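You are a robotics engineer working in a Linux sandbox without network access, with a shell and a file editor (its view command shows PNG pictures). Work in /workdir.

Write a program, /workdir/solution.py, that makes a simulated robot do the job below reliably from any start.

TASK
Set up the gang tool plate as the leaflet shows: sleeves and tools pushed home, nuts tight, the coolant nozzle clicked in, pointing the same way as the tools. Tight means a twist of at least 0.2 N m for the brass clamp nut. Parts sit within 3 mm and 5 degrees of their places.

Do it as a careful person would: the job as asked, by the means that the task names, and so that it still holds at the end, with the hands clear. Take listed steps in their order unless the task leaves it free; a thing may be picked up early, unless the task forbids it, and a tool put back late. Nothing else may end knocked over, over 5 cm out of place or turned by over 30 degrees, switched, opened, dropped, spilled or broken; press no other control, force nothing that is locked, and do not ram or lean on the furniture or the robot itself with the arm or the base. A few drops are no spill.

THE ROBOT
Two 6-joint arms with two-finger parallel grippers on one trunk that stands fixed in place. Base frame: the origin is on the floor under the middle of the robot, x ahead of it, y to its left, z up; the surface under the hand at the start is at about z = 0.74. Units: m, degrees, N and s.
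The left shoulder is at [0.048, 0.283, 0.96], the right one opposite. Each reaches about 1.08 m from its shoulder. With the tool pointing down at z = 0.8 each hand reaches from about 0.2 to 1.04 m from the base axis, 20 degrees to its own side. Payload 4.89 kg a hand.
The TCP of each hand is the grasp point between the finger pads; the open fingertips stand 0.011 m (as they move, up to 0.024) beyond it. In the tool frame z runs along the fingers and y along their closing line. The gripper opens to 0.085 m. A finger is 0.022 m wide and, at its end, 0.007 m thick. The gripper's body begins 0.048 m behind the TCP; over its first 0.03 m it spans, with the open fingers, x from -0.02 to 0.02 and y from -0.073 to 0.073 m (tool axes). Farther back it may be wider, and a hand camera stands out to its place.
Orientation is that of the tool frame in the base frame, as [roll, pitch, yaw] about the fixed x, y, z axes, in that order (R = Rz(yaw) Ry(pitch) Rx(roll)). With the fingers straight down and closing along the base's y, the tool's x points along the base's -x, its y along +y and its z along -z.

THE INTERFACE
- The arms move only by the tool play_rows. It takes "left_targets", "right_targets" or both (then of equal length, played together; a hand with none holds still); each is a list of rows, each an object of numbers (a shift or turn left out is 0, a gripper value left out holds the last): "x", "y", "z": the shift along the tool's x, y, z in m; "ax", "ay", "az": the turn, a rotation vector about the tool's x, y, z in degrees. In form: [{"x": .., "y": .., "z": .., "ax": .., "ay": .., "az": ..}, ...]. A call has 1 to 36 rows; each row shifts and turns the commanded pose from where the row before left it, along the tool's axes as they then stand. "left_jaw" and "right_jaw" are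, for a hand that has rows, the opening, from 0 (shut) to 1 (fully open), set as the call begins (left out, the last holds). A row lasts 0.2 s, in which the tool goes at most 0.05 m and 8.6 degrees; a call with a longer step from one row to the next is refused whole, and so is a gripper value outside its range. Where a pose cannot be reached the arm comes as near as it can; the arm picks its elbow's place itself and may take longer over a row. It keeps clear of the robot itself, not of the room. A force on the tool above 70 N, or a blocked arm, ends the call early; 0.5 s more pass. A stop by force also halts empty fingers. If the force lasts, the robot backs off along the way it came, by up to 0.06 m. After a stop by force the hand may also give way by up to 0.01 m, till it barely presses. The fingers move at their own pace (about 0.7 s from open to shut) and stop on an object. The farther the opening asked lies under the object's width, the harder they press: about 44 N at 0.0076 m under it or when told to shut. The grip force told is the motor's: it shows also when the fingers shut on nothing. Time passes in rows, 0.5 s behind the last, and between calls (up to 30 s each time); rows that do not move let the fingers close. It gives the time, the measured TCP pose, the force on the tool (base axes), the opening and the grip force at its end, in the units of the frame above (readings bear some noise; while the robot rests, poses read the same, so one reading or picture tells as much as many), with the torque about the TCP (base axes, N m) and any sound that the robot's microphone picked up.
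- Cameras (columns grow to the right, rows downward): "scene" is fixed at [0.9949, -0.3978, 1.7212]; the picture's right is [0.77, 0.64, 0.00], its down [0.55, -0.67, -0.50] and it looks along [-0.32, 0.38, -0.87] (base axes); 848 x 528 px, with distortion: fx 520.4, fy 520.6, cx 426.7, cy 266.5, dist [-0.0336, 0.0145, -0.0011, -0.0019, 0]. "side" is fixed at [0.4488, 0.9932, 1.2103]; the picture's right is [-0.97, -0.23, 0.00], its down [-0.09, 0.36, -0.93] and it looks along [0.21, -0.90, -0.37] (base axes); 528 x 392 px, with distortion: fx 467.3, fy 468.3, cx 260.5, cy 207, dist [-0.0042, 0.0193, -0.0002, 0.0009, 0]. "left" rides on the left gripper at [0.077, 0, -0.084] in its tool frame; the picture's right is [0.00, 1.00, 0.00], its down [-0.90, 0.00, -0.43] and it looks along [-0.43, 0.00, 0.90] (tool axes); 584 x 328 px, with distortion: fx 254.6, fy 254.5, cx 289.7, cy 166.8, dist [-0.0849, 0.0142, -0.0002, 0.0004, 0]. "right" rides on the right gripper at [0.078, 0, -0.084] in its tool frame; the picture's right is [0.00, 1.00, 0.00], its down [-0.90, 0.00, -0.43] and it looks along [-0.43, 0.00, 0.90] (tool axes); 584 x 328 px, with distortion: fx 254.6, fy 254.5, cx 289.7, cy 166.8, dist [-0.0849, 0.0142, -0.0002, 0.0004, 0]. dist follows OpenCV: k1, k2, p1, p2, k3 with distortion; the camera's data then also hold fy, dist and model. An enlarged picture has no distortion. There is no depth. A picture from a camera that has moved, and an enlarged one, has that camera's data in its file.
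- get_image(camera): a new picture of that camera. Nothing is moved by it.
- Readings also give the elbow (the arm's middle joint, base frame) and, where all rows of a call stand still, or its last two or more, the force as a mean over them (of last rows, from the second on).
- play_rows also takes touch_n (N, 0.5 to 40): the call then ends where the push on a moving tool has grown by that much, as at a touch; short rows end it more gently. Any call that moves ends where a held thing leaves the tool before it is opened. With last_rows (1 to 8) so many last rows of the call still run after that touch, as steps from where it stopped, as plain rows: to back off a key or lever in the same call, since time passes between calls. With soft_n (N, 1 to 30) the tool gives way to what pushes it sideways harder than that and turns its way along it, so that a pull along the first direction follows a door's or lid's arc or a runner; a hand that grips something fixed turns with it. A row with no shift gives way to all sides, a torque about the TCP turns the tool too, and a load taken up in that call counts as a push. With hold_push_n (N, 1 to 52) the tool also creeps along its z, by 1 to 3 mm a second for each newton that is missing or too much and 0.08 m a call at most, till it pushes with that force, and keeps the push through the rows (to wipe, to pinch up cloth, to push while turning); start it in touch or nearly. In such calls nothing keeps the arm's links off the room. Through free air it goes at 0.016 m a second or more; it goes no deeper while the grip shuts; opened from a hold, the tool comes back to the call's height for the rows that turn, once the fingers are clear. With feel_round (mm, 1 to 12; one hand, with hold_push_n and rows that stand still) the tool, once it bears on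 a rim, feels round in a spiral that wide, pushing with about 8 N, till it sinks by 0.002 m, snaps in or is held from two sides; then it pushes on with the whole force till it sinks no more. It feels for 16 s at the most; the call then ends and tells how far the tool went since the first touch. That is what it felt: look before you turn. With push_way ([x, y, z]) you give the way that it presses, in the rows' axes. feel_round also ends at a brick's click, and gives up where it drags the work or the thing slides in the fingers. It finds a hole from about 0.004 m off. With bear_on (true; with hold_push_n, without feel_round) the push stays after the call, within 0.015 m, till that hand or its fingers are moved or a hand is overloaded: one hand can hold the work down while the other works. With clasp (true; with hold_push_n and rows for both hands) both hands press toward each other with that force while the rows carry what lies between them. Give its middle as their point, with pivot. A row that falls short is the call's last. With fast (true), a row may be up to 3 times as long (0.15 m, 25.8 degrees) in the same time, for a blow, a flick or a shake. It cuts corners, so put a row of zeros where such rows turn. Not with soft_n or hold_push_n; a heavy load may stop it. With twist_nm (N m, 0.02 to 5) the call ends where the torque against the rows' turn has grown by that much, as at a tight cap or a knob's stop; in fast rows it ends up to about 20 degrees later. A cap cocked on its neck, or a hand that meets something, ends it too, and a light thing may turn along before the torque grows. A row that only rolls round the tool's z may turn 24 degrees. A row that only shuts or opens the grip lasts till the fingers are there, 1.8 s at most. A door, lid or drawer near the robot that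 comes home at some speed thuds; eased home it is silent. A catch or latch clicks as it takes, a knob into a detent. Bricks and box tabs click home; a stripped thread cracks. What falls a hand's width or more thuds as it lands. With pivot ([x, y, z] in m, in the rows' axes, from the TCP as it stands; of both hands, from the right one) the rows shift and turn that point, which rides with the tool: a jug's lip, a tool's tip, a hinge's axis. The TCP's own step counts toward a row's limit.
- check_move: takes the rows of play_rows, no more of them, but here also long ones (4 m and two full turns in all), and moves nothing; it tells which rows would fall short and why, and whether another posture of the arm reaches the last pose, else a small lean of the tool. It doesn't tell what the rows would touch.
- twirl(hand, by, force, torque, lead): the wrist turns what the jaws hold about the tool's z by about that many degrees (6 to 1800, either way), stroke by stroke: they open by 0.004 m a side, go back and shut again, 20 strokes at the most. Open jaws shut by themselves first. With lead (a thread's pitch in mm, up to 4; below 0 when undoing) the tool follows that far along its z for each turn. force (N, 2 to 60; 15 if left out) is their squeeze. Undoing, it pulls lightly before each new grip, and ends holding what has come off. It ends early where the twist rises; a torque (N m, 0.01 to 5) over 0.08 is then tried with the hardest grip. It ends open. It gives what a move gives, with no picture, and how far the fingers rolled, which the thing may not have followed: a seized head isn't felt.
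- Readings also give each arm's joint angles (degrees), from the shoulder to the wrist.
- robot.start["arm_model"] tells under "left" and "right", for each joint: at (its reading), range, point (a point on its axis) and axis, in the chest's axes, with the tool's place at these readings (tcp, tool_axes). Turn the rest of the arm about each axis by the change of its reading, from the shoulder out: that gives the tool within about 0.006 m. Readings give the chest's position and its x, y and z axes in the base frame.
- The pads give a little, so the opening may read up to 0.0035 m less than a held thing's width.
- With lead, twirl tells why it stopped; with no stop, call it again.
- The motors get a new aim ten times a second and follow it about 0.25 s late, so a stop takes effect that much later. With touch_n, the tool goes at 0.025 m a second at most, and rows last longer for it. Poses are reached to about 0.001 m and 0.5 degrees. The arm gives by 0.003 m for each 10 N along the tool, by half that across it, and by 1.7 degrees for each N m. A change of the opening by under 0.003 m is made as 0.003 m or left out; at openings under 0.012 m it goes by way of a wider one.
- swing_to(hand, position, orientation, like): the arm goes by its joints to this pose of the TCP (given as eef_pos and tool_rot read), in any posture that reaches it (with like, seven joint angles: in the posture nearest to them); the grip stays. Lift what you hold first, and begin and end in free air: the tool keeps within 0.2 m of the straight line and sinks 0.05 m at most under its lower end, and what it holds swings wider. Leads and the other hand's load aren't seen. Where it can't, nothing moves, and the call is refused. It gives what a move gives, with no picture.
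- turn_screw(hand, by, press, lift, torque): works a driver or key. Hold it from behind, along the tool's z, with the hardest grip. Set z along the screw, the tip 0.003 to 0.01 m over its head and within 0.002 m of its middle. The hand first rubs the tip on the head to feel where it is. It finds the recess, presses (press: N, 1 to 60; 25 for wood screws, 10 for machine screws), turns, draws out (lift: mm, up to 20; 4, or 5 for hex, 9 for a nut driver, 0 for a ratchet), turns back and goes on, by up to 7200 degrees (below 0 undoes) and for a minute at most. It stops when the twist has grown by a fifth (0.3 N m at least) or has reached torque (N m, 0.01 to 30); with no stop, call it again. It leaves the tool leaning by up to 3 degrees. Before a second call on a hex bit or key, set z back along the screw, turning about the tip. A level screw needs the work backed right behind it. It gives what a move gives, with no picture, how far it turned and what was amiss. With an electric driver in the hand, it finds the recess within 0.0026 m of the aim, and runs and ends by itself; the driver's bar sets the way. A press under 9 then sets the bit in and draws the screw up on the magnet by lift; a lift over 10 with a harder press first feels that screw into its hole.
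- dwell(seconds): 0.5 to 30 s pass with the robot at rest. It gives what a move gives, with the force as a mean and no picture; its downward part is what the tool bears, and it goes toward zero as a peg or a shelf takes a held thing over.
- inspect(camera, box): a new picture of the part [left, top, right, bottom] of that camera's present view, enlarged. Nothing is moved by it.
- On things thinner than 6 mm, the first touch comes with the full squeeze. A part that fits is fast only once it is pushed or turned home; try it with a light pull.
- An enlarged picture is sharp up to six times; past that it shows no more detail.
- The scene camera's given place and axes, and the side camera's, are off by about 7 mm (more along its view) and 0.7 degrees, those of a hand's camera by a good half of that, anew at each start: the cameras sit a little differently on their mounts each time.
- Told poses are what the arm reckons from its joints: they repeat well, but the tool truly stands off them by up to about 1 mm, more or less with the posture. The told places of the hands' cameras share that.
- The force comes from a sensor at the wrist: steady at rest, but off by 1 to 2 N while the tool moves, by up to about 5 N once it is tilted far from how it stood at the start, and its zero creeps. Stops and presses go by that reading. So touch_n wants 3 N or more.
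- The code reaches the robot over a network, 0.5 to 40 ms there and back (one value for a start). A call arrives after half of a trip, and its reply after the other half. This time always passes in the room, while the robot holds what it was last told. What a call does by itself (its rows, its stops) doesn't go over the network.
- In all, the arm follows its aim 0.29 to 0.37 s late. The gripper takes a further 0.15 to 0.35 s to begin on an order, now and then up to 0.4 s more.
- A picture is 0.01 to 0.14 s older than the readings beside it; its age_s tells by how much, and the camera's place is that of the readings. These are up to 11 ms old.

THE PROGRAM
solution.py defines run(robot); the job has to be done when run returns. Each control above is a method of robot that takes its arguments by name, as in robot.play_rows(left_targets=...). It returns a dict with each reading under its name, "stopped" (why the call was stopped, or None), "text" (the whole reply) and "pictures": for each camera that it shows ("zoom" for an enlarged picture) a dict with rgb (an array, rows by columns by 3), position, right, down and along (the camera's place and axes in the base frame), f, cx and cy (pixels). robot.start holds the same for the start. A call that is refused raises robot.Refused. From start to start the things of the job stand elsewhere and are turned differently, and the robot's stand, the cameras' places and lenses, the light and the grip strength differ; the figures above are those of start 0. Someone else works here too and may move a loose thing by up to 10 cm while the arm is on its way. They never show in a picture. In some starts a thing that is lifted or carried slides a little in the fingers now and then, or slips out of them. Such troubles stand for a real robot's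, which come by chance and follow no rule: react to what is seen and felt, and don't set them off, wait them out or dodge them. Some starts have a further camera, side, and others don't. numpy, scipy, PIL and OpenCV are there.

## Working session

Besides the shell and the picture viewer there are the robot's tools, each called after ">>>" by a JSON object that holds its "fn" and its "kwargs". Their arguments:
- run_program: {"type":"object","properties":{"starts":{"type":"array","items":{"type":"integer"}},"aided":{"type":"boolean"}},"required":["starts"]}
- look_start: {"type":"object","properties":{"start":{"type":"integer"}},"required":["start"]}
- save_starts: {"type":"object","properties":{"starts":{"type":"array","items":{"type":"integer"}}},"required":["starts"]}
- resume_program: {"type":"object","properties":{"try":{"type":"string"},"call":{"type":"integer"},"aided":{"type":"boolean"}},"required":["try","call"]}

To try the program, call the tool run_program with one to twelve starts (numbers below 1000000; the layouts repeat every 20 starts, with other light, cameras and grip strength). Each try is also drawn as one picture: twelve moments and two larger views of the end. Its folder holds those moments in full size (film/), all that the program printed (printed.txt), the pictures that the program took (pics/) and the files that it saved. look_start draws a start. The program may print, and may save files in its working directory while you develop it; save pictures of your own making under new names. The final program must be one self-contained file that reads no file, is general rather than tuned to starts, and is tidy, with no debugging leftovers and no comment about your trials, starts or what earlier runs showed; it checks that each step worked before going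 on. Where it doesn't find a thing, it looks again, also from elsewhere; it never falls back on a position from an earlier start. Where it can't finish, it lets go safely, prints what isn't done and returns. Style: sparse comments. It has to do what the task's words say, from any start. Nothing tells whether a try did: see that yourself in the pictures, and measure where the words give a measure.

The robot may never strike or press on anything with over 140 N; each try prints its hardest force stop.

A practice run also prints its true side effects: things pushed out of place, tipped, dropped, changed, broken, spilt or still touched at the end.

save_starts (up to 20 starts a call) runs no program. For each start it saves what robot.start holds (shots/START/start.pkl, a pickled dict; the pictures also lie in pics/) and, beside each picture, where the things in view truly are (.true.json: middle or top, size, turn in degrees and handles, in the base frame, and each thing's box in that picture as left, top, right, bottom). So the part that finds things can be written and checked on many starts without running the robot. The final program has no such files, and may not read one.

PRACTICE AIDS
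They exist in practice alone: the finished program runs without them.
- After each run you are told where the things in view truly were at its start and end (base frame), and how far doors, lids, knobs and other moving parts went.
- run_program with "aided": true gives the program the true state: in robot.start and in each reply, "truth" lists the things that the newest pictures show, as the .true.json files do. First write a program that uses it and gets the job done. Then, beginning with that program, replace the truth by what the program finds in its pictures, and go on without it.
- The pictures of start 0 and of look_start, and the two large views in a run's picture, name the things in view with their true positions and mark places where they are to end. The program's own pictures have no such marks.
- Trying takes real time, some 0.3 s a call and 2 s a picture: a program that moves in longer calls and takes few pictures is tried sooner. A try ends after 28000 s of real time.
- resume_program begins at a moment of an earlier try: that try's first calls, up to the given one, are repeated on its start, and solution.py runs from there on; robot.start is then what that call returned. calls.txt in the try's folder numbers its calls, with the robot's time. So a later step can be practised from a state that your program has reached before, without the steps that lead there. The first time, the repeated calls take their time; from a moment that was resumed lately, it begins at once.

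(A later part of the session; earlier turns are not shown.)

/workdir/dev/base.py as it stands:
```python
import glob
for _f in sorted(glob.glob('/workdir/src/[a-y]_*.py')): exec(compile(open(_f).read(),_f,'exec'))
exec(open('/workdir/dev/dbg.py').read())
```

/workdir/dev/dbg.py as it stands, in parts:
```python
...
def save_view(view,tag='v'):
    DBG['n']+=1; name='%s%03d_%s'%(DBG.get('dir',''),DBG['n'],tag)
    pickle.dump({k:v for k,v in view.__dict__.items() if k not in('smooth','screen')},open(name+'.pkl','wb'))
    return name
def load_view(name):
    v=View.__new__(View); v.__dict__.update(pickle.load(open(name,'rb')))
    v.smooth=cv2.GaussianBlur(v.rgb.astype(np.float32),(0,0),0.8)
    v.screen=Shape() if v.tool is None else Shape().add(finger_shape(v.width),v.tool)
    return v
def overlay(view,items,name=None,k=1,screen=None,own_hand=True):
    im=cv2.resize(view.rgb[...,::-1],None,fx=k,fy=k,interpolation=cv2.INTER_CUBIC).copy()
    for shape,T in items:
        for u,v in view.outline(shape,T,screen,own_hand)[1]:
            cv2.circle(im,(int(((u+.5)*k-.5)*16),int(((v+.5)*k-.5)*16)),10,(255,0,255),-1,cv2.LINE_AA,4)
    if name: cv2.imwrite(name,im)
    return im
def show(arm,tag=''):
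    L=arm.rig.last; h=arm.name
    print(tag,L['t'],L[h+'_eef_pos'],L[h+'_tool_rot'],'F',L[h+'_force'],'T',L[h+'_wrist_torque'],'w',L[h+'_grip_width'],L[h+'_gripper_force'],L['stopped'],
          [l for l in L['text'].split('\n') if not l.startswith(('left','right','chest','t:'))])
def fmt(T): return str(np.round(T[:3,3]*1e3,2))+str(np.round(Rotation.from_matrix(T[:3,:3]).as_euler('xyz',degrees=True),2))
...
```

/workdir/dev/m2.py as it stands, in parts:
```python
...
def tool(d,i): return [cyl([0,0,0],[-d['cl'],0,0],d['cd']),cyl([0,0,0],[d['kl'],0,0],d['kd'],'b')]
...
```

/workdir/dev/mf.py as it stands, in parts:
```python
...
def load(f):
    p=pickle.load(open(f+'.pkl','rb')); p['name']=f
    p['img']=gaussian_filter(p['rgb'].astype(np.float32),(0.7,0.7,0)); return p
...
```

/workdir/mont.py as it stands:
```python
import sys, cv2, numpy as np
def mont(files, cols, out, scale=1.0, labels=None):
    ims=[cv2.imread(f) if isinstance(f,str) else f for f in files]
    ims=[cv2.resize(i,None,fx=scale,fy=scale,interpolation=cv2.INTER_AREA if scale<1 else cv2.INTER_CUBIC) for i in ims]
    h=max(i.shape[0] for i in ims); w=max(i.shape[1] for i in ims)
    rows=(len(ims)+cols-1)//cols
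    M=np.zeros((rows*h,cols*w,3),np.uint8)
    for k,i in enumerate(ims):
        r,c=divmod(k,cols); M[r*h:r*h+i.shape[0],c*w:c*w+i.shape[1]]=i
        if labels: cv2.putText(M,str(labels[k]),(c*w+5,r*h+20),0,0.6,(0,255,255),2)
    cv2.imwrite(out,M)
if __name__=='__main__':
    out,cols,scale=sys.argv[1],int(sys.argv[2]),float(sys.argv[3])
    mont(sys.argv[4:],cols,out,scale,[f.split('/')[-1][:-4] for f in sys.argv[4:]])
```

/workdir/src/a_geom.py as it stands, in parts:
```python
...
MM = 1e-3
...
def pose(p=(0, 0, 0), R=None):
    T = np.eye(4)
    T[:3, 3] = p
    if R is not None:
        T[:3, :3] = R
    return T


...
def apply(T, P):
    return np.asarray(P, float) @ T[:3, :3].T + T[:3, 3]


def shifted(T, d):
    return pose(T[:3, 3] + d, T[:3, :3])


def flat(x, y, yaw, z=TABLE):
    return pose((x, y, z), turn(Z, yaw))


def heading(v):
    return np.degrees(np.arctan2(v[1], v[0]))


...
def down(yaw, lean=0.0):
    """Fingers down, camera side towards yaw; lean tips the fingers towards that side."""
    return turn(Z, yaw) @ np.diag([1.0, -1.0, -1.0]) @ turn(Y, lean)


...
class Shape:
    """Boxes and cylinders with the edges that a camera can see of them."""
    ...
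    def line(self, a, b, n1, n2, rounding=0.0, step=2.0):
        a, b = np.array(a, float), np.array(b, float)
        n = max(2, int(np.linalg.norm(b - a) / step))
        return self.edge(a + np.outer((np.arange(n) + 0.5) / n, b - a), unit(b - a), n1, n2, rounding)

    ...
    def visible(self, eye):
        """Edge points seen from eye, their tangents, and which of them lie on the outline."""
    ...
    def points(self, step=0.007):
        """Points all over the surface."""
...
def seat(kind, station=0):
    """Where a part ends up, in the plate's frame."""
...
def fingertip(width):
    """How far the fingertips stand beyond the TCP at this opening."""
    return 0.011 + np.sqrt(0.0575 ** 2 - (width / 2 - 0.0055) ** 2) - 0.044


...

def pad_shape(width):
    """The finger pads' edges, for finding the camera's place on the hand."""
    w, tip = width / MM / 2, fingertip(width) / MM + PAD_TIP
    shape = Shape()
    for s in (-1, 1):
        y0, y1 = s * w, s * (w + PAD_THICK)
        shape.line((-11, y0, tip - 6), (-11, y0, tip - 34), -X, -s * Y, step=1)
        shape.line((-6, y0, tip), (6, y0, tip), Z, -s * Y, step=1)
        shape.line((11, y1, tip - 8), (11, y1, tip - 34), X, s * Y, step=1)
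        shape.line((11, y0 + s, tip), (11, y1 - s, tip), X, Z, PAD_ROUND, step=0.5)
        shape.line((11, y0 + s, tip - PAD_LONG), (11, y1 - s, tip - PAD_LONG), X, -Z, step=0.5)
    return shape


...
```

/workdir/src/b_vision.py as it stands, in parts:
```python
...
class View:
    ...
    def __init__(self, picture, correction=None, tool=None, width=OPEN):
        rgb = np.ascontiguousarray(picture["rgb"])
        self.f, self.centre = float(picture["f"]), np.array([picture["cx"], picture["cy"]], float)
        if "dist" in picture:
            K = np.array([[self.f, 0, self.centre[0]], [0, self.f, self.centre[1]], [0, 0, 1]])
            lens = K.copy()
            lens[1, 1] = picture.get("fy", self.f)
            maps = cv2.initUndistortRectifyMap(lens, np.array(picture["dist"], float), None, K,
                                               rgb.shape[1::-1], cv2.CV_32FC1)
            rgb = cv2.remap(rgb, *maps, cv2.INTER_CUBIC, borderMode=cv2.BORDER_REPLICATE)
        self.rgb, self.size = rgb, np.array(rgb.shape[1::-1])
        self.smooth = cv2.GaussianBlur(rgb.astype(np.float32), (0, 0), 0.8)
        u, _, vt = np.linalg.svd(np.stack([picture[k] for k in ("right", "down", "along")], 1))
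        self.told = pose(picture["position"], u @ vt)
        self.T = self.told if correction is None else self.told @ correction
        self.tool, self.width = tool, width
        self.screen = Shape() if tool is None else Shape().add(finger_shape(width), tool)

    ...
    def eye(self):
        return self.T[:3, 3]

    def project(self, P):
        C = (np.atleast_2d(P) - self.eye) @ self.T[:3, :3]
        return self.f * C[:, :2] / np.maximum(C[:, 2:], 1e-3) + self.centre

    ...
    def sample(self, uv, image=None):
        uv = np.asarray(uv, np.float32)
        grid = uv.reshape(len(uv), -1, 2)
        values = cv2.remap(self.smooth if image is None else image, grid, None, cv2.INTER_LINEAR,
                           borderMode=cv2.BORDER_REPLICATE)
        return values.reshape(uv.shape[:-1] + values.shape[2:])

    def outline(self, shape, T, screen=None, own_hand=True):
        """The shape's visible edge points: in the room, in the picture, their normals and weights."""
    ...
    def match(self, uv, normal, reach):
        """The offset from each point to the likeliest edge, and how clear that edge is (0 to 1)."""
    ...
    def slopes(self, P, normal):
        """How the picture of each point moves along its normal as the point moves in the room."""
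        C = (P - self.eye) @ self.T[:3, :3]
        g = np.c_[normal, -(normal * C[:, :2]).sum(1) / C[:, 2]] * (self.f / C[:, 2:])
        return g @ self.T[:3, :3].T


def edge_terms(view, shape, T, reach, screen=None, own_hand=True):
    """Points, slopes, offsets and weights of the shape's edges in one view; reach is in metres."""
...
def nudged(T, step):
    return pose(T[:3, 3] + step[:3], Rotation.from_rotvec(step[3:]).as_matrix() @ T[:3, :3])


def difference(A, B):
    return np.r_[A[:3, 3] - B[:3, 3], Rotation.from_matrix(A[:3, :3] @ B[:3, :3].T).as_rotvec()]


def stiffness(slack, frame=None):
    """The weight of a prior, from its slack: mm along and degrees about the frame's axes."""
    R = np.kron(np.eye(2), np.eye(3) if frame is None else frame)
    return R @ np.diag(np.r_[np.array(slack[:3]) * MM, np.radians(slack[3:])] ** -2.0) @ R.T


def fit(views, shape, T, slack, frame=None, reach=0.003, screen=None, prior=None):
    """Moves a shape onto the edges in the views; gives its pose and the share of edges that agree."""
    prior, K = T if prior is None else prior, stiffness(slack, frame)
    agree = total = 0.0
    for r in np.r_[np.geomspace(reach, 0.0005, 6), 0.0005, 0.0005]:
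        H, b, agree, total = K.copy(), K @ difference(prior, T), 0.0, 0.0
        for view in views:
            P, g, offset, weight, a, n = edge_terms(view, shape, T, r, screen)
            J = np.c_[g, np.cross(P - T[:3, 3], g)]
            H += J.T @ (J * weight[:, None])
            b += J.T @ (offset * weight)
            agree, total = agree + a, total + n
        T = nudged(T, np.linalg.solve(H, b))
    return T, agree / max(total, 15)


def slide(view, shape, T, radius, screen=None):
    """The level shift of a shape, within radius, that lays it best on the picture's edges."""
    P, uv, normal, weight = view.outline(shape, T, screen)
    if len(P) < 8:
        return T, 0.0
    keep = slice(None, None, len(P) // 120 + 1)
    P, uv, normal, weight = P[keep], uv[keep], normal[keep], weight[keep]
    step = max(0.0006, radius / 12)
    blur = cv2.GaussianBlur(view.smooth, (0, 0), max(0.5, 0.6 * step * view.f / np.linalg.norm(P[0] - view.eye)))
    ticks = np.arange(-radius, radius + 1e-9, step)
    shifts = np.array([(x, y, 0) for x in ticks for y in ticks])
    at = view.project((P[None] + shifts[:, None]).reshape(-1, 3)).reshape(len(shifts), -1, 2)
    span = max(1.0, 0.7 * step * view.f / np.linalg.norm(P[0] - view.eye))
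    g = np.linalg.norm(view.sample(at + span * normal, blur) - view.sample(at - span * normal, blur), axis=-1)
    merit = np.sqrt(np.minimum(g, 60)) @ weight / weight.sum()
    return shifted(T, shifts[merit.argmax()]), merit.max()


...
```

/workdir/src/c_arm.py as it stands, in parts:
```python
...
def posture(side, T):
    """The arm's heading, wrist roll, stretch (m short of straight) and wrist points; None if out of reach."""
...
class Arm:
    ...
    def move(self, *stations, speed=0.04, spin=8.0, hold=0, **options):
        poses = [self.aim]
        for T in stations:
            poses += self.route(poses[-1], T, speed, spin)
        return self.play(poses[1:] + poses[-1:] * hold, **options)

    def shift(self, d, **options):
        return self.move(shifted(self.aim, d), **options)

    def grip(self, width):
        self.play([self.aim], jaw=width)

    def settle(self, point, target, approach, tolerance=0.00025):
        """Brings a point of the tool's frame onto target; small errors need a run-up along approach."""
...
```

```bash
cd /workdir; python3 - <<'E'
s=open('src/b_vision.py').read()
i=s.index('def slide(')
s=s[:i]+'''def grid(*spans):
    """All shifts made of steps along the given (direction, radius, step)."""
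    shifts = np.zeros((1, 3))
    for direction, radius, step in spans:
        ticks = np.arange(-round(radius / step), round(radius / step) + 1) * step
        shifts = (shifts[:, None] + ticks[None, :, None] * direction).reshape(-1, 3)
    return shifts


def slide(view, shape, T, shifts, step, screen=None, own_hand=True):
    """The shift of a shape that lays it best on the picture's edges, and how well it does."""
    P, uv, normal, weight = view.outline(shape, T, screen, own_hand)
    if len(P) < 8:
        return T, 0.0
    keep = slice(None, None, len(P) // 120 + 1)
    P, normal, weight = P[keep], normal[keep], weight[keep]
    span = max(1.0, 0.7 * step * view.f / np.linalg.norm(P.mean(0) - view.eye))
    blur = view.blurred(0.7 * span)
    at = view.project((P[None] + shifts[:, None]).reshape(-1, 3)).reshape(len(shifts), -1, 2)
    g = np.linalg.norm(view.sample(at + span * normal, blur) - view.sample(at - span * normal, blur), axis=-1)
    merit = np.sqrt(np.minimum(g, 60)) @ weight / weight.sum()
    return shifted(T, shifts[merit.argmax()]), merit.max()


def marks(view, shape, T, own_hand=True):
    """The edges found for a fitted shape: its points in its own frame, their places, normals, weights."""
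    P, uv, normal, weight = view.outline(shape, T, None, own_hand)
    offset, clear = view.match(uv, normal, 2.0)
    weight = weight * clear / (1 + offset ** 2) ** 2
    return view, apply(inv(T), P), uv + offset[:, None] * normal, normal, weight


def pad_marks(view):
    shape, R = pad_shape(view.width), view.T[:3, :3]
    shifts = grid((R[:, 0], 0.009, 0.001), (R[:, 1], 0.009, 0.001), (R[:, 2], 0.01, 0.002))
    T = slide(view, shape, view.tool, shifts, 0.001, own_hand=False)[0]
    T, score = fit([view], shape, T, (3, 3, 3, 0.5, 0.5, 0.5), reach=0.001, own_hand=False)
    return marks(view, shape, T, False), score


def calibrate(sightings, T, pads):
    """The camera's true place on the hand, from marks of one resting thing at T and of the finger pads."""
    K = np.zeros((12, 12))
    K[:6, :6], K[6:, 6:] = stiffness((4, 4, 4, 0.5, 0.5, 0.5)), stiffness((50, 50, 1, 0.05, 0.05, 20))
    correction, rest = np.eye(4), flat(T[0, 3], T[1, 3], heading(T[:3, 0]))
    for spread in (30, 10, 3, 2, 2):
        H, b = K.copy(), K @ np.r_[difference(np.eye(4), correction), difference(rest, T)]
        for is_pad, (view, local, uv, normal, weight) in [(0, s) for s in sightings] + [(1, s) for s in pads]:
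            view.T = view.told @ correction
            P, R = apply(view.tool if is_pad else T, local), view.told[:3, :3]
            g, offset = view.slopes(P, normal), ((uv - view.project(P)) * normal).sum(1)
            weight = weight / (1 + (offset / spread) ** 2) * (1.0 if is_pad else 0.1)
            J = np.c_[-g @ R, -np.cross(P - view.eye, g) @ R, np.c_[g, np.cross(P - T[:3, 3], g)] * (1 - is_pad)]
            H += J.T @ (J * weight[:, None])
            b += J.T @ (offset * weight)
        step = np.linalg.solve(H, b)
        correction, T = nudged(correction, step[:6]), nudged(T, step[6:])
    return correction, T
'''
s=s.replace("def fit(views, shape, T, slack, frame=None, reach=0.003, screen=None, prior=None):","def fit(views, shape, T, slack, frame=None, reach=0.003, screen=None, prior=None, own_hand=True):")
s=s.replace("edge_terms(view, shape, T, r, screen)\n            J","edge_terms(view, shape, T, r, screen, own_hand)\n            J")
s=s.replace('''    def project(self, P):''','''    def blurred(self, sigma):
        sigma = round(2 * sigma) / 2
        if sigma not in self.blurs:
            self.blurs[sigma] = cv2.GaussianBlur(self.smooth, (0, 0), sigma)
        return self.blurs[sigma]

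    def project(self, P):''')
s=s.replace("self.smooth = cv2.GaussianBlur(rgb.astype(np.float32), (0, 0), 0.8)","self.smooth, self.blurs = cv2.GaussianBlur(rgb.astype(np.float32), (0, 0), 0.8), {}")
open('src/b_vision.py','w').write(s)
d=open('dev/dbg.py').read()
d=d.replace("not in('smooth','screen')","not in('smooth','screen','blurs')").replace("    v.screen=","    v.blurs={}; v.screen=")
open('dev/dbg.py','w').write(d)
E
cat > dev/t2.py <<'E'
exec(open('/workdir/dev/base.py').read())
import time
ims=[]; out={}
for s in (2,7,11,13,16,17):
    truth=pickle.load(open(f'runs/007_start{s}/truth.pkl','rb'))
    t=[t for t in truth if 'plate' in t['name']][0]
    P=flat(*t['centre'][:2],t['yaw'])
    for h in ('left','right'):
        V=[load_view(f) for f in sorted(glob.glob(f'runs/007_start{s}/*{h}_plate.pkl'))]
        pads=[load_view(f) for f in sorted(glob.glob(f'runs/007_start{s}/*{h}_pad.pkl'))]
        t0=time.time(); S=[];sc=[]
        for v in V:
            T=slide(v,PLATE,P,grid((X,0.016,0.002),(Y,0.016,0.002),(Z,0.008,0.004)),0.002)[0]
            T,q=fit([v],PLATE,T,(10,10,10,1,1,2),reach=0.003); sc.append(round(q,2))
            if q>0.6: S.append(marks(v,PLATE,T))
        C,T=calibrate(S,P,[])
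        res=[round(float(np.sqrt((((uv-v.project(apply(T,l)))*n).sum(1)**2)@w/w.sum())),2) for v,l,uv,n,w in S]
        print(s,h,sc,res,fmt(C),fmt(T),t['yaw'],round(time.time()-t0,2))
        out[s,h]=(C,T,S)
        for v in pads: v.T=v.told@C
        if h=='left' and s in(2,17): ims+= [overlay(v,[(pad_shape(v.width),v.tool)],k=1.3,own_hand=False) for v in pads]
cv2.imwrite('v/a.png',np.vstack([np.hstack(ims[:2]),np.hstack(ims[2:])]))
E
python3 dev/t2.py
```

```text
2 left [np.float64(0.97), np.float64(0.85), np.float64(0.73), np.float64(0.91), np.float64(0.91)] [0.49, 0.39, 0.54, 0.36, 0.31] [-0.98  2.08  7.77][0.17 0.6  0.  ] [604.57  28.27 741.32][ -0.02  -0.03 172.26] 172.0 0.36
2 right [np.float64(0.97), np.float64(0.82), np.float64(0.75), np.float64(0.94), np.float64(0.87)] [0.38, 0.48, 0.41, 0.43, 0.37] [ 3.4   1.56 -3.52][ 0.08 -0.15 -0.3 ] [604.92  28.62 740.41][  0.    -0.01 172.66] 172.0 0.34
7 left [np.float64(0.79), np.float64(0.59), np.float64(0.81), np.float64(0.75), np.float64(0.5)] [0.34, 0.3, 0.34] [-1.78  0.85  2.06][ 0.01 -0.21  0.08] [759.07  30.15 740.06][ -0.    0.  -95.6] -95.0 0.36
7 right [np.float64(0.78), np.float64(0.53), np.float64(0.81), np.float64(0.75), np.float64(0.46)] [0.37, 0.33, 0.34] [1.63 1.36 0.77][0.31 0.24 0.25] [759.56  30.17 739.83][ -0.    -0.01 -95.58] -95.0 0.37
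11 left [np.float64(0.97), np.float64(0.94), np.float64(0.52), np.float64(0.93), np.float64(0.95)] [0.27, 0.39, 0.28, 0.43] [1.35 0.98 5.31][-0.21  0.19  0.2 ] [632.54  42.45 741.81][  0.01   0.   -31.47] -31.0 0.35
11 right [np.float64(0.96), np.float64(0.92), np.float64(0.82), np.float64(0.94), np.float64(0.82)] [0.32, 0.47, 0.31, 0.27, 0.39] [-2.63 -3.83  2.2 ][ 0.05 -0.24 -0.08] [631.12  42.59 741.06][  0.01   0.   -31.38] -31.0 0.37
13 left [np.float64(0.89), np.float64(0.84), np.float64(0.51), np.float64(0.8), np.float64(0.82)] [0.27, 0.34, 0.35, 0.29] [ 1.62 -3.37 -3.94][0.12 0.31 0.05] [790.29 -23.09 739.88][  0.01  -0.01 177.81] 178.0 0.35
13 right [np.float64(0.9), np.float64(0.82), np.float64(0.39), np.float64(0.8), np.float64(0.85)] [0.34, 0.41, 0.46, 0.33] [-0.25 -2.12  1.71][-0.23 -0.07 -0.14] [789.89 -23.   740.24][  0.02  -0.   177.72] 178.0 0.35
16 left [np.float64(0.96), np.float64(0.86), np.float64(0.77), np.float64(0.88), np.float64(0.91)] [0.31, 0.45, 0.49, 0.4, 0.47] [ 0.92 -2.85 -4.46][-0.1   0.09 -0.06] [523.02 165.44 740.55][  0.01   0.01 -17.35] -18.0 0.37
16 right [np.float64(0.95), np.float64(0.87), np.float64(0.79), np.float64(0.92), np.float64(0.85)] [0.33, 0.37, 0.36, 0.28, 0.46] [ 0.38 -2.88  1.02][ 0.29 -0.16 -0.1 ] [523.38 165.2  740.76][ -0.     0.01 -18.01] -18.0 0.37
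17 left [np.float64(0.78), np.float64(0.54), np.float64(0.79), np.float64(0.95), np.float64(0.91)] [0.43, 0.33, 0.28, 0.42] [-0.65 -1.04  2.55][ 0.32 -0.14  0.37] [712.41 -36.5  740.77][  0.     0.   -91.36] -91.0 0.37
17 right [np.float64(0.56), np.float64(0.69), np.float64(0.77), np.float64(0.97), np.float64(0.91)] [0.41, 0.39, 0.3, 0.51] [ 1.05 -3.41  4.25][ 0.12 -0.17  0.2 ] [711.77 -36.   740.62][  0.01   0.   -90.92] -91.0 0.37
```

```bash
cd /workdir; cat > dev/t3.py <<'E'
exec(open('/workdir/dev/base.py').read())
ims=[]
for s,h,k in ((7,'left',1),(7,'right',4),(13,'right',2),(11,'left',2)):
    truth=pickle.load(open(f'runs/007_start{s}/truth.pkl','rb'))
    t=[t for t in truth if 'plate' in t['name']][0]
    P=flat(*t['centre'][:2],t['yaw'])
    v=load_view(sorted(glob.glob(f'runs/007_start{s}/*{h}_plate.pkl'))[k])
    T=slide(v,PLATE,P,grid((X,0.016,0.002),(Y,0.016,0.002),(Z,0.008,0.004)),0.002)[0]
    T,q=fit([v],PLATE,T,(10,10,10,1,1,2),reach=0.003)
    ims.append(cv2.resize(overlay(v,[(PLATE,T)],k=1.3),(759,426)))
a=cv2.imread('v/a.png')
cv2.imwrite('v/b.png',np.vstack([np.hstack(ims[:2]),np.hstack(ims[2:]),a[:425,:1518]]))
E
python3 dev/t3.py
```

```text
(no output)
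```

View /workdir/v/b.png

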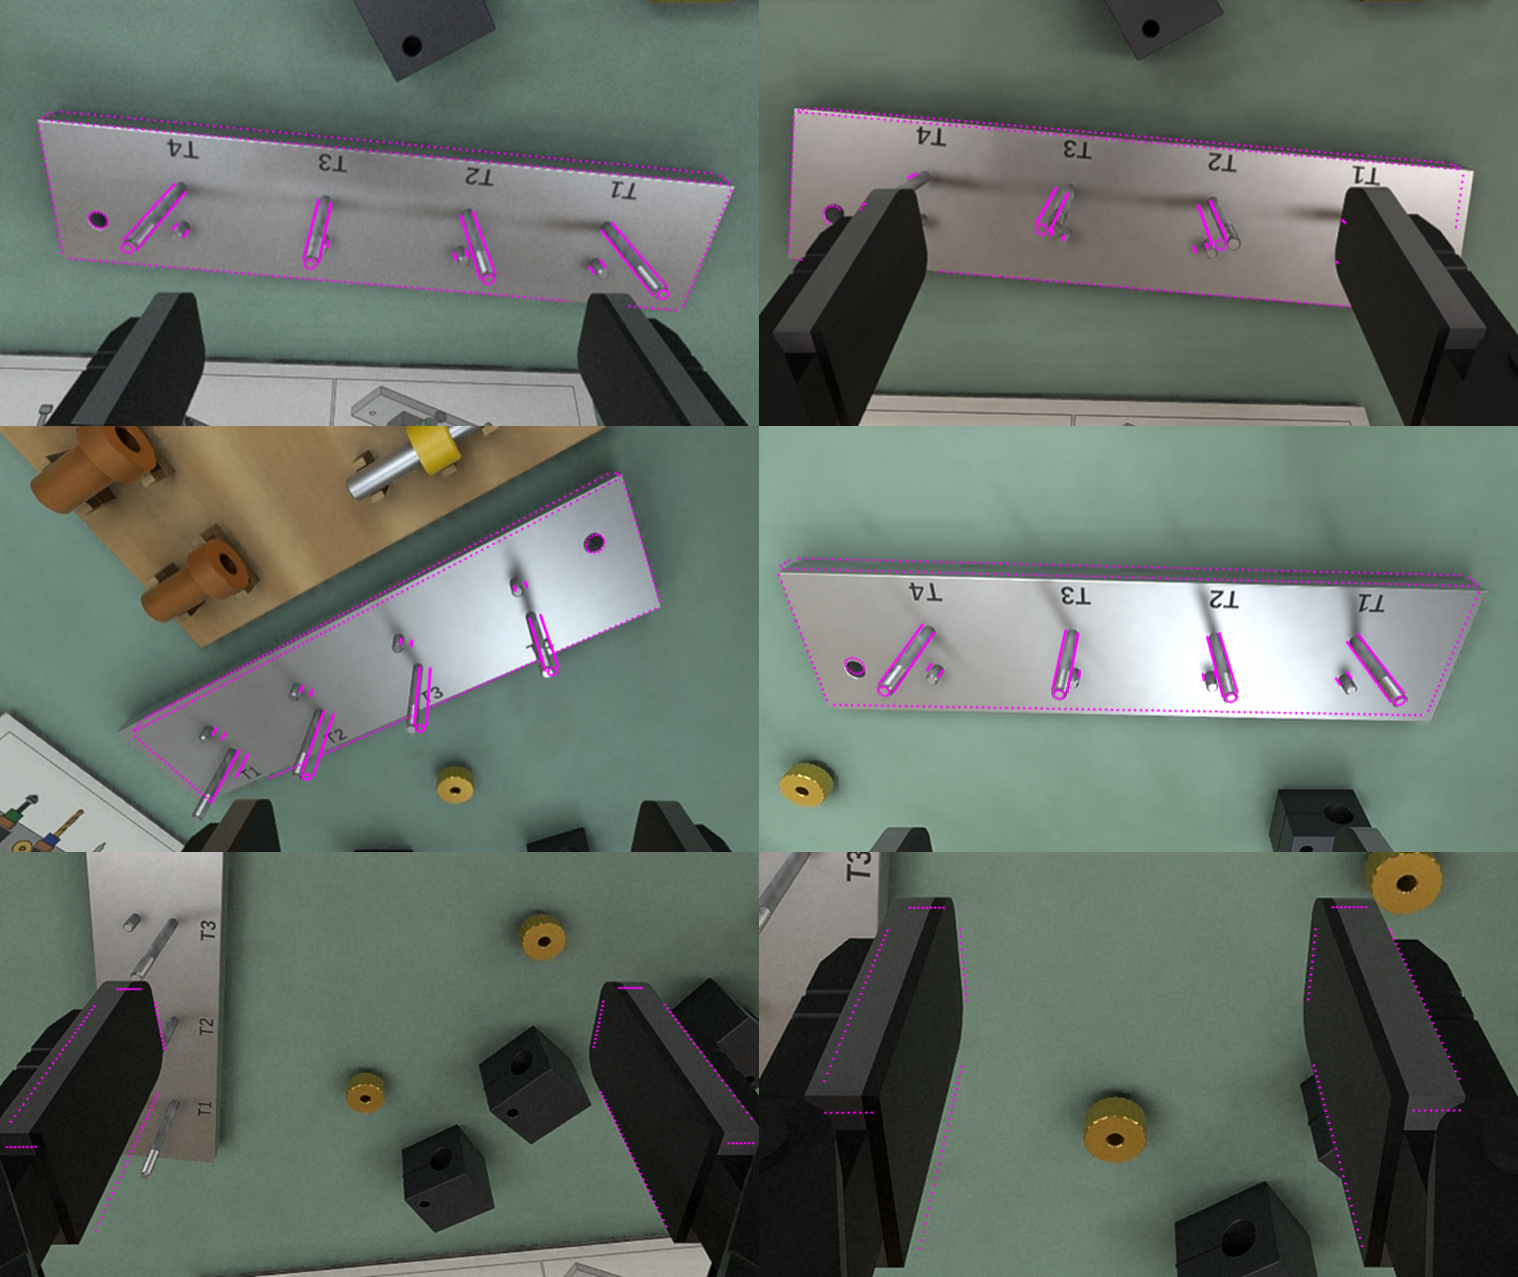

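```bash
cd /workdir; cat > dev/t4.py <<'E'
exec(open('/workdir/dev/base.py').read())
import sys
from scipy.optimize import least_squares
def pshape(width,p):
    tipd,thick,rnd,long_,hx,dw,corner=p
    w, tip = width / MM / 2+dw, fingertip(width) / MM + tipd
    shape = Shape(); g=[]
    for s in (-1, 1):
        y0, y1 = s * w, s * (w + thick)
        shape.line((-hx, y0, tip - 7), (-hx, y0, tip - 34), -X, -s * Y, step=1.001);g.append(len(shape.edges))
        shape.line((-5, y0, tip), (5, y0, tip), Z, -s * Y, step=1.001);g.append(len(shape.edges))
        shape.line((hx, y1, tip - 7), (hx, y1, tip - 30), X, s * Y, step=1.001);g.append(len(shape.edges))
        shape.line((hx, y0 + s, tip), (hx, y0 + 5.5*s, tip), X, Z, rnd, step=0.501);g.append(len(shape.edges))
        shape.line((hx, y0 + 2.5*s, tip - long_), (hx, y0 + 5.5*s, tip - long_), X, -Z, step=0.401);g.append(len(shape.edges))
    return shape
p0=np.array([-1,6.6,5,37.5,11,0,0.])
cams=[]
for s in (2,7,11,13,16,17):
    truth=pickle.load(open(f'runs/007_start{s}/truth.pkl','rb'))
    t=[t for t in truth if 'plate' in t['name']][0]
    P=flat(*t['centre'][:2],t['yaw'])
    for h in ('left','right'):
        V=[load_view(f) for f in sorted(glob.glob(f'runs/007_start{s}/*{h}_plate.pkl'))]
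        pads=[load_view(f) for f in sorted(glob.glob(f'runs/007_start{s}/*{h}_pad.pkl'))]
        S=[]
        for v in V:
            best=max((fit([v],PLATE,slide(v,PLATE,shifted(P,[0,0,dz]),grid((X,0.016,0.002),(Y,0.016,0.002)),0.002)[0],(10,10,10,1,1,2),reach=0.002) for dz in (-.008,-.004,0,.004,.008)),key=lambda r:r[1])
            if best[1]>0.65: S.append(marks(v,PLATE,best[0]))
        C,T=calibrate(S,P,[])
        cams.append((s,h,C,T,S,pads,len(S)))
p=p0.copy()
for it in range(3):
    obs=[]
    for s,h,C,T,S,pads,n in cams:
        for v in pads:
            v.T=v.told@C; sh=pshape(v.width,p); R=v.T[:3,:3]
            Tp=slide(v,sh,v.tool,grid((R[:,0],0.003,0.0005),(R[:,1],0.003,0.0005),(R[:,2],0.004,0.001)),0.0005,own_hand=False)[0]
            Tp,q=fit([v],sh,Tp,(3,3,3,.2,.2,.2),reach=0.0008,own_hand=False)
            Pw,uv,nrm,w=v.outline(sh,Tp,None,False); off,cl=v.match(uv,nrm,3.0)
            assert len(Pw)==len(sh.edges) or True
            allP=apply(Tp,sh.visible(apply(inv(Tp),v.eye))[0]); idx=np.array([np.argmin(np.linalg.norm(allP-x,axis=1)) for x in Pw])
            obs.append((v,Tp,idx,uv+off[:,None]*nrm,nrm,w*cl,q,len(obs)//2))
    def res(x):
        q=p.copy(); q[:6]=x[:6]; r=[]
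        for v,Tp,idx,uv,nrm,w,_,c in obs:
            d=x[6+6*c:12+6*c]
            Tt=v.tool@pose(d[:3]*MM,Rotation.from_rotvec(np.radians(d[3:])).as_matrix())
            Pw=apply(Tt,pshape(v.width,q).visible(apply(inv(Tt),v.eye))[0][idx])
            r.append(((v.project(Pw)-uv)*nrm).sum(1)*np.sqrt(w))
        D=x[6:].reshape(-1,6)
        return np.concatenate(r+[(D/np.array([1,1,1,.3,.3,.3])).ravel(),[(x[4]-11)*100]])
    sol=least_squares(res,np.r_[p[:6],np.zeros(72)],loss='soft_l1',f_scale=0.5,max_nfev=8)
    p[:6]=sol.x[:6]; print(p.round(2),np.round([o[6] for o in obs],2),np.sqrt(np.mean(sol.fun**2)))
print(sol.x[6:].reshape(-1,6).round(2),[c[-1] for c in cams]); print(sol.x[6:].reshape(-1,6).mean(0))
ims=[]
for k in (0,1,6,15):
    v,Tp=obs[k][:2]; ims.append(overlay(v,[(pshape(v.width,p),Tp)],k=1.3,own_hand=False)[:425,:759])
cv2.imwrite('v/a.png',np.vstack([np.hstack(ims[:2]),np.hstack(ims[2:])]))
E
time python3 dev/t4.py
```

```text
[ 0.23  6.63  4.78 37.31 10.91 -0.01  0.  ] [0.94 0.93 0.96 0.99 0.87 0.96 0.99 0.99 1.   0.92 0.94 1.   0.94 0.99 0.99 0.96 0.99 0.92 0.99 1.   0.99 0.99 0.99 1.  ] 1.07139133967574
[ 0.59  6.6   4.95 37.51 10.96  0.03  0.  ] [0.96 0.94 0.94 1.   0.75 0.96 0.99 1.   1.   0.92 0.95 1.   0.95 0.99 0.98 0.95 0.85 0.92 0.99 1.   0.98 0.99 0.99 0.99] 0.35092455126487143
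[ 0.52  6.59  5.1  37.5  10.98  0.05  0.  ] [0.96 0.94 0.98 0.99 0.75 0.96 0.99 0.99 1.   0.92 0.93 1.   0.94 0.99 0.99 0.96 0.99 0.92 0.99 1.   0.98 0.99 0.99 1.  ] 0.7826100458584887
[[ 1.15 -0.74 -0.5  -0.04 -0.13  0.21]
 [ 0.2   1.12  0.47  0.18 -0.1  -0.41]
 [ 0.05  0.93  0.86 -0.02 -0.   -0.27]
 [-0.38  0.93  0.55 -0.1  -0.07 -0.02]
 [-0.35 -0.04 -0.9  -0.02  0.07  0.17]
 [ 0.25  0.59 -0.48 -0.08  0.02  0.19]
 [-0.8  -0.04 -0.21 -0.1  -0.01 -0.11]
 [-0.38  0.67  0.03 -0.14  0.06  0.08]
 [ 0.16  0.86  0.34  0.11 -0.06 -0.48]
 [ 0.28  0.83  0.32  0.02 -0.13 -0.13]
 [ 0.26  0.52 -0.55  0.01  0.07 -0.14]
 [-0.42  0.5  -0.    0.04 -0.01 -0.25]] [5, 5, 4, 3, 5, 5, 5, 5, 5, 5, 5, 4]
[ 0.00107398  0.51011433 -0.0055961  -0.01071684 -0.02409251 -0.09775789]
real	0m30.492s
user	0m31.748s
sys	0m0.530s
```

```bash
cd /workdir; python3 - <<'E'
s=open('src/a_geom.py').read()
i=s.index('def pad_shape(')
s=s[:i]+'''def pad_shape(width):
    """The finger pads' edges, for finding the camera's place on the hand."""
    w, tip = width / MM / 2, fingertip(width) / MM + 0.5
    shape = Shape()
    for s in (-1, 1):
        y0, y1 = s * w, s * (w + 6.6)
        shape.line((-11, y0, tip - 7), (-11, y0, tip - 34), -X, -s * Y, step=1)
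        shape.line((-5, y0, tip), (5, y0, tip), Z, -s * Y, step=1)
        shape.line((11, y1, tip - 7), (11, y1, tip - 30), X, s * Y, step=1)
        shape.line((11, y0 + s, tip), (11, y1 - s, tip), X, Z, 5.0, step=0.5)
        shape.line((11, y0 + 2.5 * s, tip - 37.5), (11, y1 - s, tip - 37.5), X, -Z, step=0.4)
    return shape
'''
open('src/a_geom.py','w').write(s)
E
cat > dev/t5.py <<'E'
exec(open('/workdir/dev/base.py').read())
import sys; sys.path.insert(0,'/workdir')
from mont import mont
ims=[]
for s in (7,16):
    for f in sorted(glob.glob(f'runs/007_start{s}/*survey.pkl')):
        v=load_view(f); ims.append(v.rgb[...,::-1])
mont(ims,3,'v/a.png',0.85)
E
python3 dev/t5.py; cat dev/maps.py | head -40
```

```text
import sys; sys.path.insert(0,'/workdir'); from mont import mont
from ex import *
import json
ims=[]
S=0.0028
xs=np.arange(1.25,0.3,-S); ys=np.arange(0.78,-0.72,-S)
X,Y=np.meshgrid(xs,ys,indexing='ij'); P=np.stack([X,Y,X*0+0.745],-1).reshape(-1,3)
def px(x,y): return (int((0.78-y)/S),int((1.25-x)/S))
for i in range(20):
    s=pickle.load(open(f'/workdir/shots/{i}/start.pkl','rb')); p=s['pictures']['scene']
    uv=proj(p,P).reshape(*X.shape,2).astype(np.float32)
    im=cv2.remap(p['rgb'][...,::-1].copy(),uv[...,0],uv[...,1],cv2.INTER_LINEAR)
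    for sg in(1,-1): cv2.circle(im,px(0.06,0.42*sg),int(0.915/S),(0,255,255),1)
    for x in(0.5,0.75,1.0): cv2.line(im,px(x,0.78),px(x,0.72),(255,255,255),1)
    for c in ['scene','left','right']:
      for t in json.load(open(f'/workdir/shots/{i}/pics/000_{c}.true.json'))['things']:
        if 'plate' in t['name']:
            a=np.radians(t['yaw']); ex=np.array([np.cos(a),np.sin(a)]); ey=np.array([-ex[1],ex[0]]); c=np.array(t['centre'][:2])
            for k in range(4):
                b=c+ex*(-0.124+0.066*k); cv2.line(im,px(*(b-ey*0.02)),px(*(b-ey*0.135)),(255,0,255),1)
    ims.append(im)
mont(ims[:12],3,'/workdir/v/a.png',1,list(range(12))); mont(ims[12:],3,'/workdir/v/b.png',1,list(range(12,20)))
```

View /workdir/v/a.png

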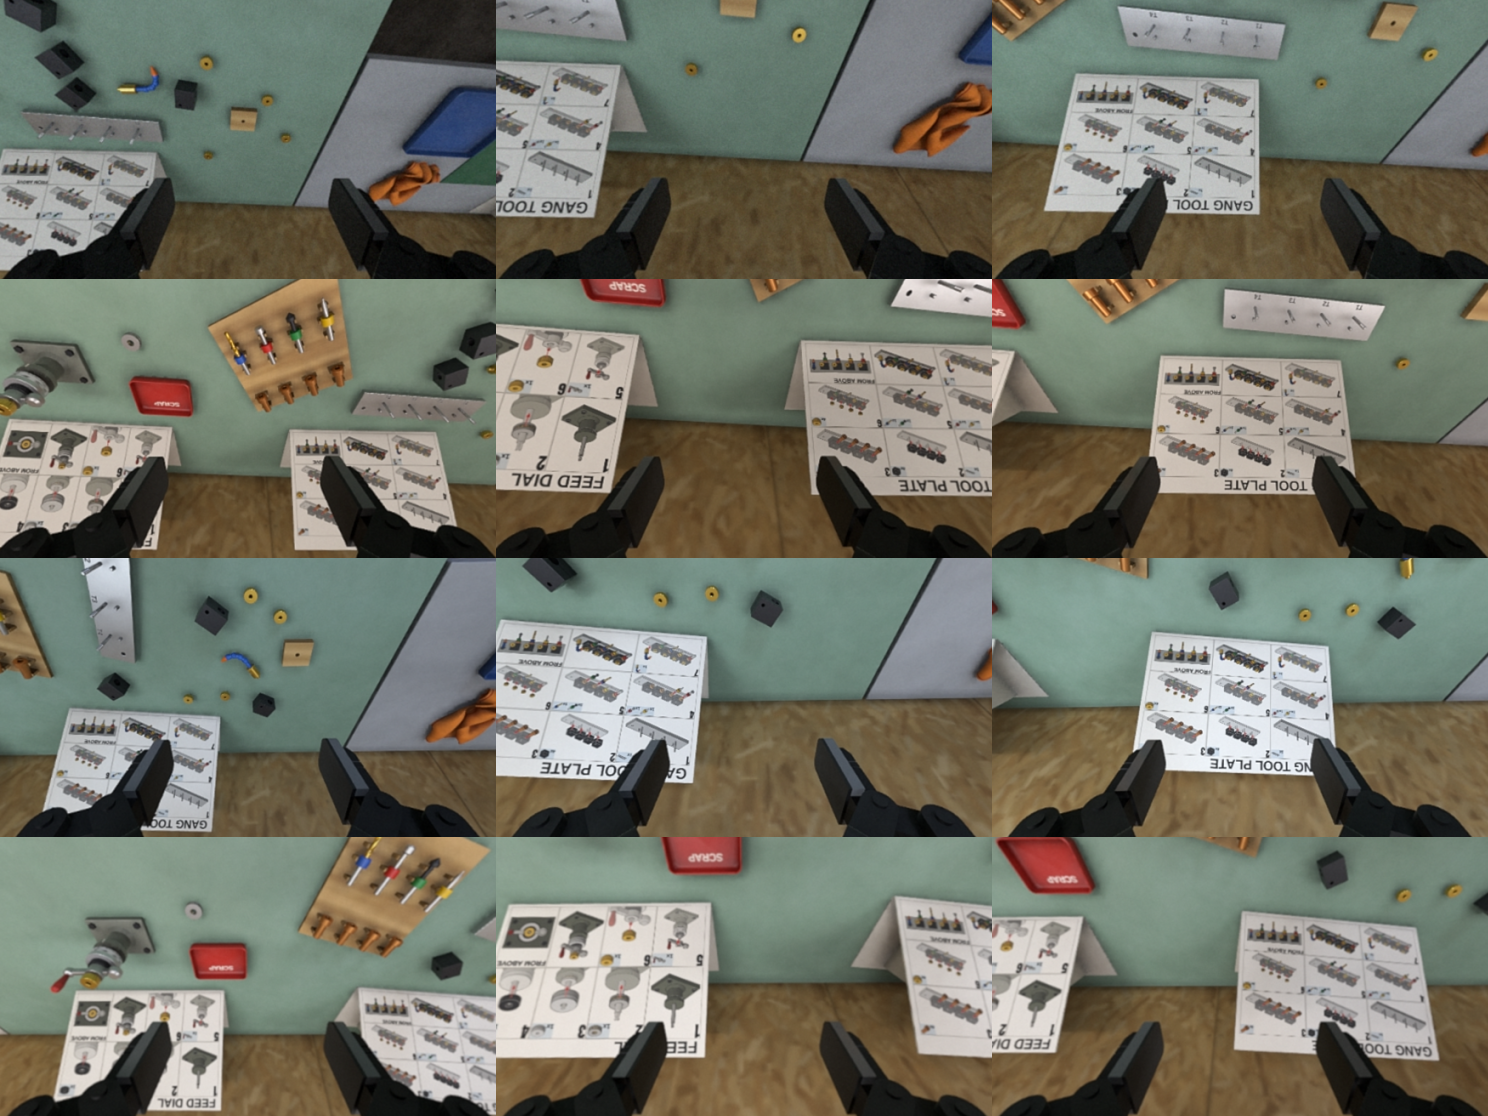

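```bash
cd /workdir; cat > dev/t6.py <<'E'
exec(open('/workdir/dev/base.py').read())
for s in (2,7,11,13,16,17):
    truth=pickle.load(open(f'runs/007_start{s}/truth.pkl','rb'))
    t=[t for t in truth if 'plate' in t['name']][0]
    P=flat(*t['centre'][:2],t['yaw'])
    for h in ('left','right'):
        V=[load_view(f) for f in sorted(glob.glob(f'runs/007_start{s}/*{h}_plate.pkl'))]
        pads=[load_view(f) for f in sorted(glob.glob(f'runs/007_start{s}/*{h}_pad.pkl'))]
        PM=[pad_marks(v) for v in pads]
        C0,_=calibrate([],P,[m for m,q in PM])
        S=[];Ts=[]
        for v in V:
            v.T=v.told@C0
            T=slide(v,PLATE,P,grid((X,0.006,0.001),(Y,0.006,0.001)),0.001)[0]
            T,q=fit([v],PLATE,T,(10,10,2,.5,.5,2),reach=0.002)
            Ts.append(np.r_[difference(T,P)[:3]*1e3,q])
            if q>0.65: S.append(marks(v,PLATE,T))
        C,T=calibrate(S,P,[m for m,q in PM])
        T2=[]
        for v in V:
            v.T=v.told@C
            Tq,q=fit([v],PLATE,T,(10,10,2,.5,.5,2),reach=0.002); T2.append(np.r_[difference(Tq,T)[:3]*1e3,q])
        print(s,h,np.round([q for m,q in PM],2),fmt(C0),fmt(C),'sd',np.std(Ts,0)[:3].round(2),np.mean(Ts,0).round(2),np.std(T2,0)[:3].round(2),fmt(inv(P)@T))
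E
time python3 dev/t6.py
```

```text
2 left [0.97 0.94] [-0.17  3.4   8.91][ 0.56  0.46 -0.19] [-0.42  3.36  8.91][ 0.53  0.59 -0.22] sd [0.45 0.38 0.53] [-0.42  0.29  0.03  0.88] [0.49 0.26 0.52] [ 0.69 -0.51  0.47][-0.01 -0.04  0.47]
2 right [0.96 1.  ] [ 2.17  2.29 -3.93][ 0.26 -0.01  0.11] [ 2.33  2.14 -3.9 ][ 0.18 -0.07  0.12] sd [0.09 0.44 0.56] [-0.16  0.4   0.24  0.88] [0.13 0.36 0.63] [-0.02 -0.28  0.82][-0.01 -0.03  0.25]
7 left [0.87 0.96] [-2.56  0.37  2.26][ 0.22 -0.11  0.  ] [-2.74 -0.22  2.46][-0.11 -0.03 -0.04] sd [0.55 0.83 0.47] [-1.16 -0.1  -0.37  0.73] [0.28 0.3  0.46] [-0.14 -0.16 -0.17][-0.01  0.01 -0.45]
7 right [0.98 1.  ] [ 0.15  1.41 -0.05][0.4  0.46 0.12] [0.08 1.09 0.04][0.23 0.5  0.12] sd [0.59 0.63 0.53] [ 0.13 -0.33  0.44  0.69] [0.34 0.28 0.36] [0.04 0.49 0.81][-0.    0.   -0.38]
11 left [1.   0.91] [1.11 0.31 6.17][-0.18  0.33 -0.06] [1.03 0.25 6.18][-0.22  0.37 -0.07] sd [0.29 0.19 0.45] [0.25 0.8  0.93 0.92] [0.25 0.17 0.39] [-0.31  0.87  1.52][ 0.02  0.01 -0.15]
11 right [0.95 1.  ] [-4.11 -3.31  2.78][ 0.25  0.1  -0.38] [-4.13 -3.44  2.81][ 0.18  0.11 -0.37] sd [0.38 0.27 0.48] [-1.28  0.65  0.27  0.9 ] [0.26 0.26 0.41] [-1.1   0.01  0.69][ 0.01  0.02 -0.03]
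13 left [0.95 0.99] [ 2.5  -3.94 -3.6 ][ 0.28 -0.07  0.17] [ 1.85 -4.57 -3.41][-0.06  0.21  0.1 ] sd [1.19 0.74 0.44] [-1.27 -0.23 -0.76  0.82] [0.22 0.12 0.35] [-0.26 -0.64 -0.2 ][ 0.  -0.  -0.3]
13 right [0.99 0.96] [-1.31 -2.78  2.25][-0.32 -0.03 -0.32] [-1.62 -2.95  2.31][-0.42  0.11 -0.35] sd [0.48 0.29 0.49] [-0.13  0.21  0.14  0.85] [0.32 0.19 0.45] [-0.27 -0.71  0.54][ 0.   -0.   -0.09]
16 left [0.98 0.92] [ 0.95 -2.29 -4.59][ 0.08 -0.11  0.47] [ 0.65 -2.51 -4.54][-0.03  0.02  0.44] sd [0.47 0.43 0.69] [-1.35 -0.02  0.2   0.89] [0.32 0.28 0.64] [-1.02 -0.06  0.81][0.01 0.04 0.13]
16 right [1. 1.] [-0.51 -1.82  0.46][ 0.56 -0.11  0.04] [-0.6  -1.97  0.5 ][ 0.47 -0.07  0.03] sd [0.38 0.25 0.43] [-1.   -0.31  0.96  0.88] [0.29 0.21 0.27] [-0.4  -0.39  1.07][ 0.01  0.02 -0.14]
17 left [0.98 0.99] [-1.55 -1.18  3.  ][0.27 0.02 0.2 ] [-1.72 -1.17  2.99][0.28 0.1  0.19] sd [0.42 0.24 0.52] [-0.22 -0.74  0.58  0.8 ] [0.14 0.17 0.42] [ 0.56 -0.49  0.99][ 0.01  0.01 -0.15]
17 right [0.99 1.  ] [ 0.71 -3.24  3.92][ 0.25 -0.17  0.29] [ 0.58 -3.45  3.99][ 0.13 -0.11  0.27] sd [0.35 0.35 0.6 ] [-1.69 -0.47  0.42  0.83] [0.19 0.07 0.54] [ 0.3  -1.38  0.85][0.01 0.   0.03]
real	0m7.060s
user	0m8.662s
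sys	0m0.262s
```

```bash
cd /workdir; python3 - <<'E'
s=open('src/b_vision.py').read()
i=s.index('def marks(')
s=s[:i]+'''def calibrate(views):
    """The camera's true place on the hand, from views of the finger pads; None if they aren't made out."""
    marks = []
    for view in views:
        view.T, shape, R = view.told, pad_shape(view.width), view.told[:3, :3]
        shifts = grid((R[:, 0], 0.011, 0.001), (R[:, 1], 0.011, 0.001), (R[:, 2], 0.014, 0.002))
        T = slide(view, shape, view.tool, shifts, 0.001, own_hand=False)[0]
        T, score = fit([view], shape, T, (3, 3, 3, 0.5, 0.5, 0.5), reach=0.001, own_hand=False)
        if score > 0.75:
            P, uv, normal, weight = view.outline(shape, T, None, False)
            offset, clear = view.match(uv, normal, 2.0)
            marks.append((view, apply(view.tool @ inv(T), P), uv + offset[:, None] * normal, normal,
                          weight * clear / (1 + offset ** 2) ** 2))
    if len(marks) < 2:
        return None
    K, correction = stiffness((4, 4, 4, 0.4, 0.4, 0.4)), np.eye(4)
    for spread in (60, 20, 5, 2, 1, 1):
        H, b = K.copy(), K @ difference(np.eye(4), correction)
        for view, P, uv, normal, weight in marks:
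            view.T, R = view.told @ correction, view.told[:3, :3]
            g, offset = view.slopes(P, normal), ((uv - view.project(P)) * normal).sum(1)
            weight = weight / (1 + (offset / spread) ** 2)
            J = np.c_[-g @ R, -np.cross(P - view.eye, g) @ R]
            H += J.T @ (J * weight[:, None])
            b += J.T @ (offset * weight)
        correction = nudged(correction, np.linalg.solve(H, b))
    return correction
'''
open('src/b_vision.py','w').write(s)
E
cat > dev/x0.py <<'E'
exec(open('/workdir/dev/base.py').read())
REST=(20,20,0.7,0.1,0.1,10)
def cal(arm):
    V=[]
    for w in (0.085,0.05,0.02):
        arm.grip(w); V.append(arm.view(apply(arm.pose,pad_shape(w).edges[:,:3])))
    arm.correction=calibrate(V); print(arm.name,'cal',fmt(arm.correction))
def park(arm): 
    up(arm); arm.move(pose((0.45,0.55*arm.side,1.0),down(180)))
def up(arm,z=0.92):
    if arm.aim[2,3]<z: arm.shift([0,0,z-arm.aim[2,3]])
def over(arm,T,z=0.92,**k):
    up(arm,z); arm.move(shifted(T,[0,0,max(0,z-T[2,3])]),T,**k)
def locate(arm,shape,T,r=0.005,slack=REST,screen=None,tag='loc',frame=None):
    v=arm.view(apply(T,shape.points(0.02)))
    T1=slide(v,shape,T,grid((X,r,0.001),(Y,r,0.001)),0.001,screen)[0] if r else T
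    T1,q=fit([v],shape,T1,slack,frame=frame,reach=0.002,screen=screen,prior=T)
    n=save_view(v,tag); overlay(v,[(shape,T1)],n+'.png',1.5,screen); print(n,fmt(T1),round(q,2),(difference(T1,T)[:3]*1e3).round(1))
    return T1
def truth(robot):
    t=robot.start['truth']
    return t
def dump(rig,**k):
    pickle.dump(dict(k,cal=[a.correction for a in rig.arms],aim=[a.aim for a in rig.arms],mount=[a.mount for a in rig.arms],lens=[a.lens for a in rig.arms] and None),open('state.pkl','wb'))
E
cat > solution.py <<'E'
exec(open('/workdir/dev/x0.py').read())
def run(robot):
    rig=Rig(robot); tr=robot.start['truth']; pickle.dump(tr,open('truth.pkl','wb'))
    t=[t for t in tr if 'plate' in t['name']][0]
    P=flat(*t['centre'][:2],t['yaw'])
    for arm in rig.arms: park(arm); cal(arm)
    arm=rig.left; arm.grip(0.07)
    over(arm,pose(P[:3,3]+[0,0,0.2],down(180))); P=locate(arm,PLATE,P)
    H=[flat(*t['centre'][:2],t['yaw']) for t in tr if 'holder' in t['name']]
    for i,T in enumerate(H):
        goal=P@seat('holder',i)
        opts=[pose((0,0,0.031),down(y)) for y in (0,180)]
        g=min(opts,key=lambda g:max(abs((posture(1,A@g) or (0,999))[1]) for A in (T,goal)))
        over(arm,shifted(T@g,[0,0,0.06]),jaw=0.06); T=locate(arm,HOLDER,T)
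        arm.move(shifted(T@g,[0,0,0.03]),T@g,speed=0.015); T=locate(arm,HOLDER,T,0)
        arm.grip(0); show(arm,'grip')
        G=inv(arm.pose)@T; G[1,3]=0
        arm.shift([0,0,0.02],speed=0.01); show(arm,'lift')
        over(arm,shifted(goal,[0,0,0.064])@inv(G),z=0.88)
        Tw=locate(arm,HOLDER,arm.pose@G,0,(3,.5,3,1,5,1),tag='held',frame=arm.pose[:3,:3]); G=inv(arm.pose)@Tw; print('G',fmt(G))
        P=locate(arm,PLATE,P,0,(3,3,1,.1,.1,1),Shape().add(HOLDER,Tw),tag='plate'); goal=P@seat('holder',i)
        arm.move(shifted(goal,[0,0,0.064])@inv(G))
        h=np.array([0.014,-0.009,0]); arm.settle(apply(G,h),apply(goal,h)+[0,0,0.060],-Z)
        r=arm.shift([0,0,-0.063],speed=0.005,touch_n=8); show(arm,'down'); print(fmt(inv(goal)@arm.pose@G))
        arm.grip(0.06); arm.shift([0,0,0.07],speed=0.02)
        T=locate(arm,HOLDER,goal,0); print('placed',fmt(inv(goal)@T))
    park(arm); dump(rig,P=P)
E
```

```text
(no output)
```

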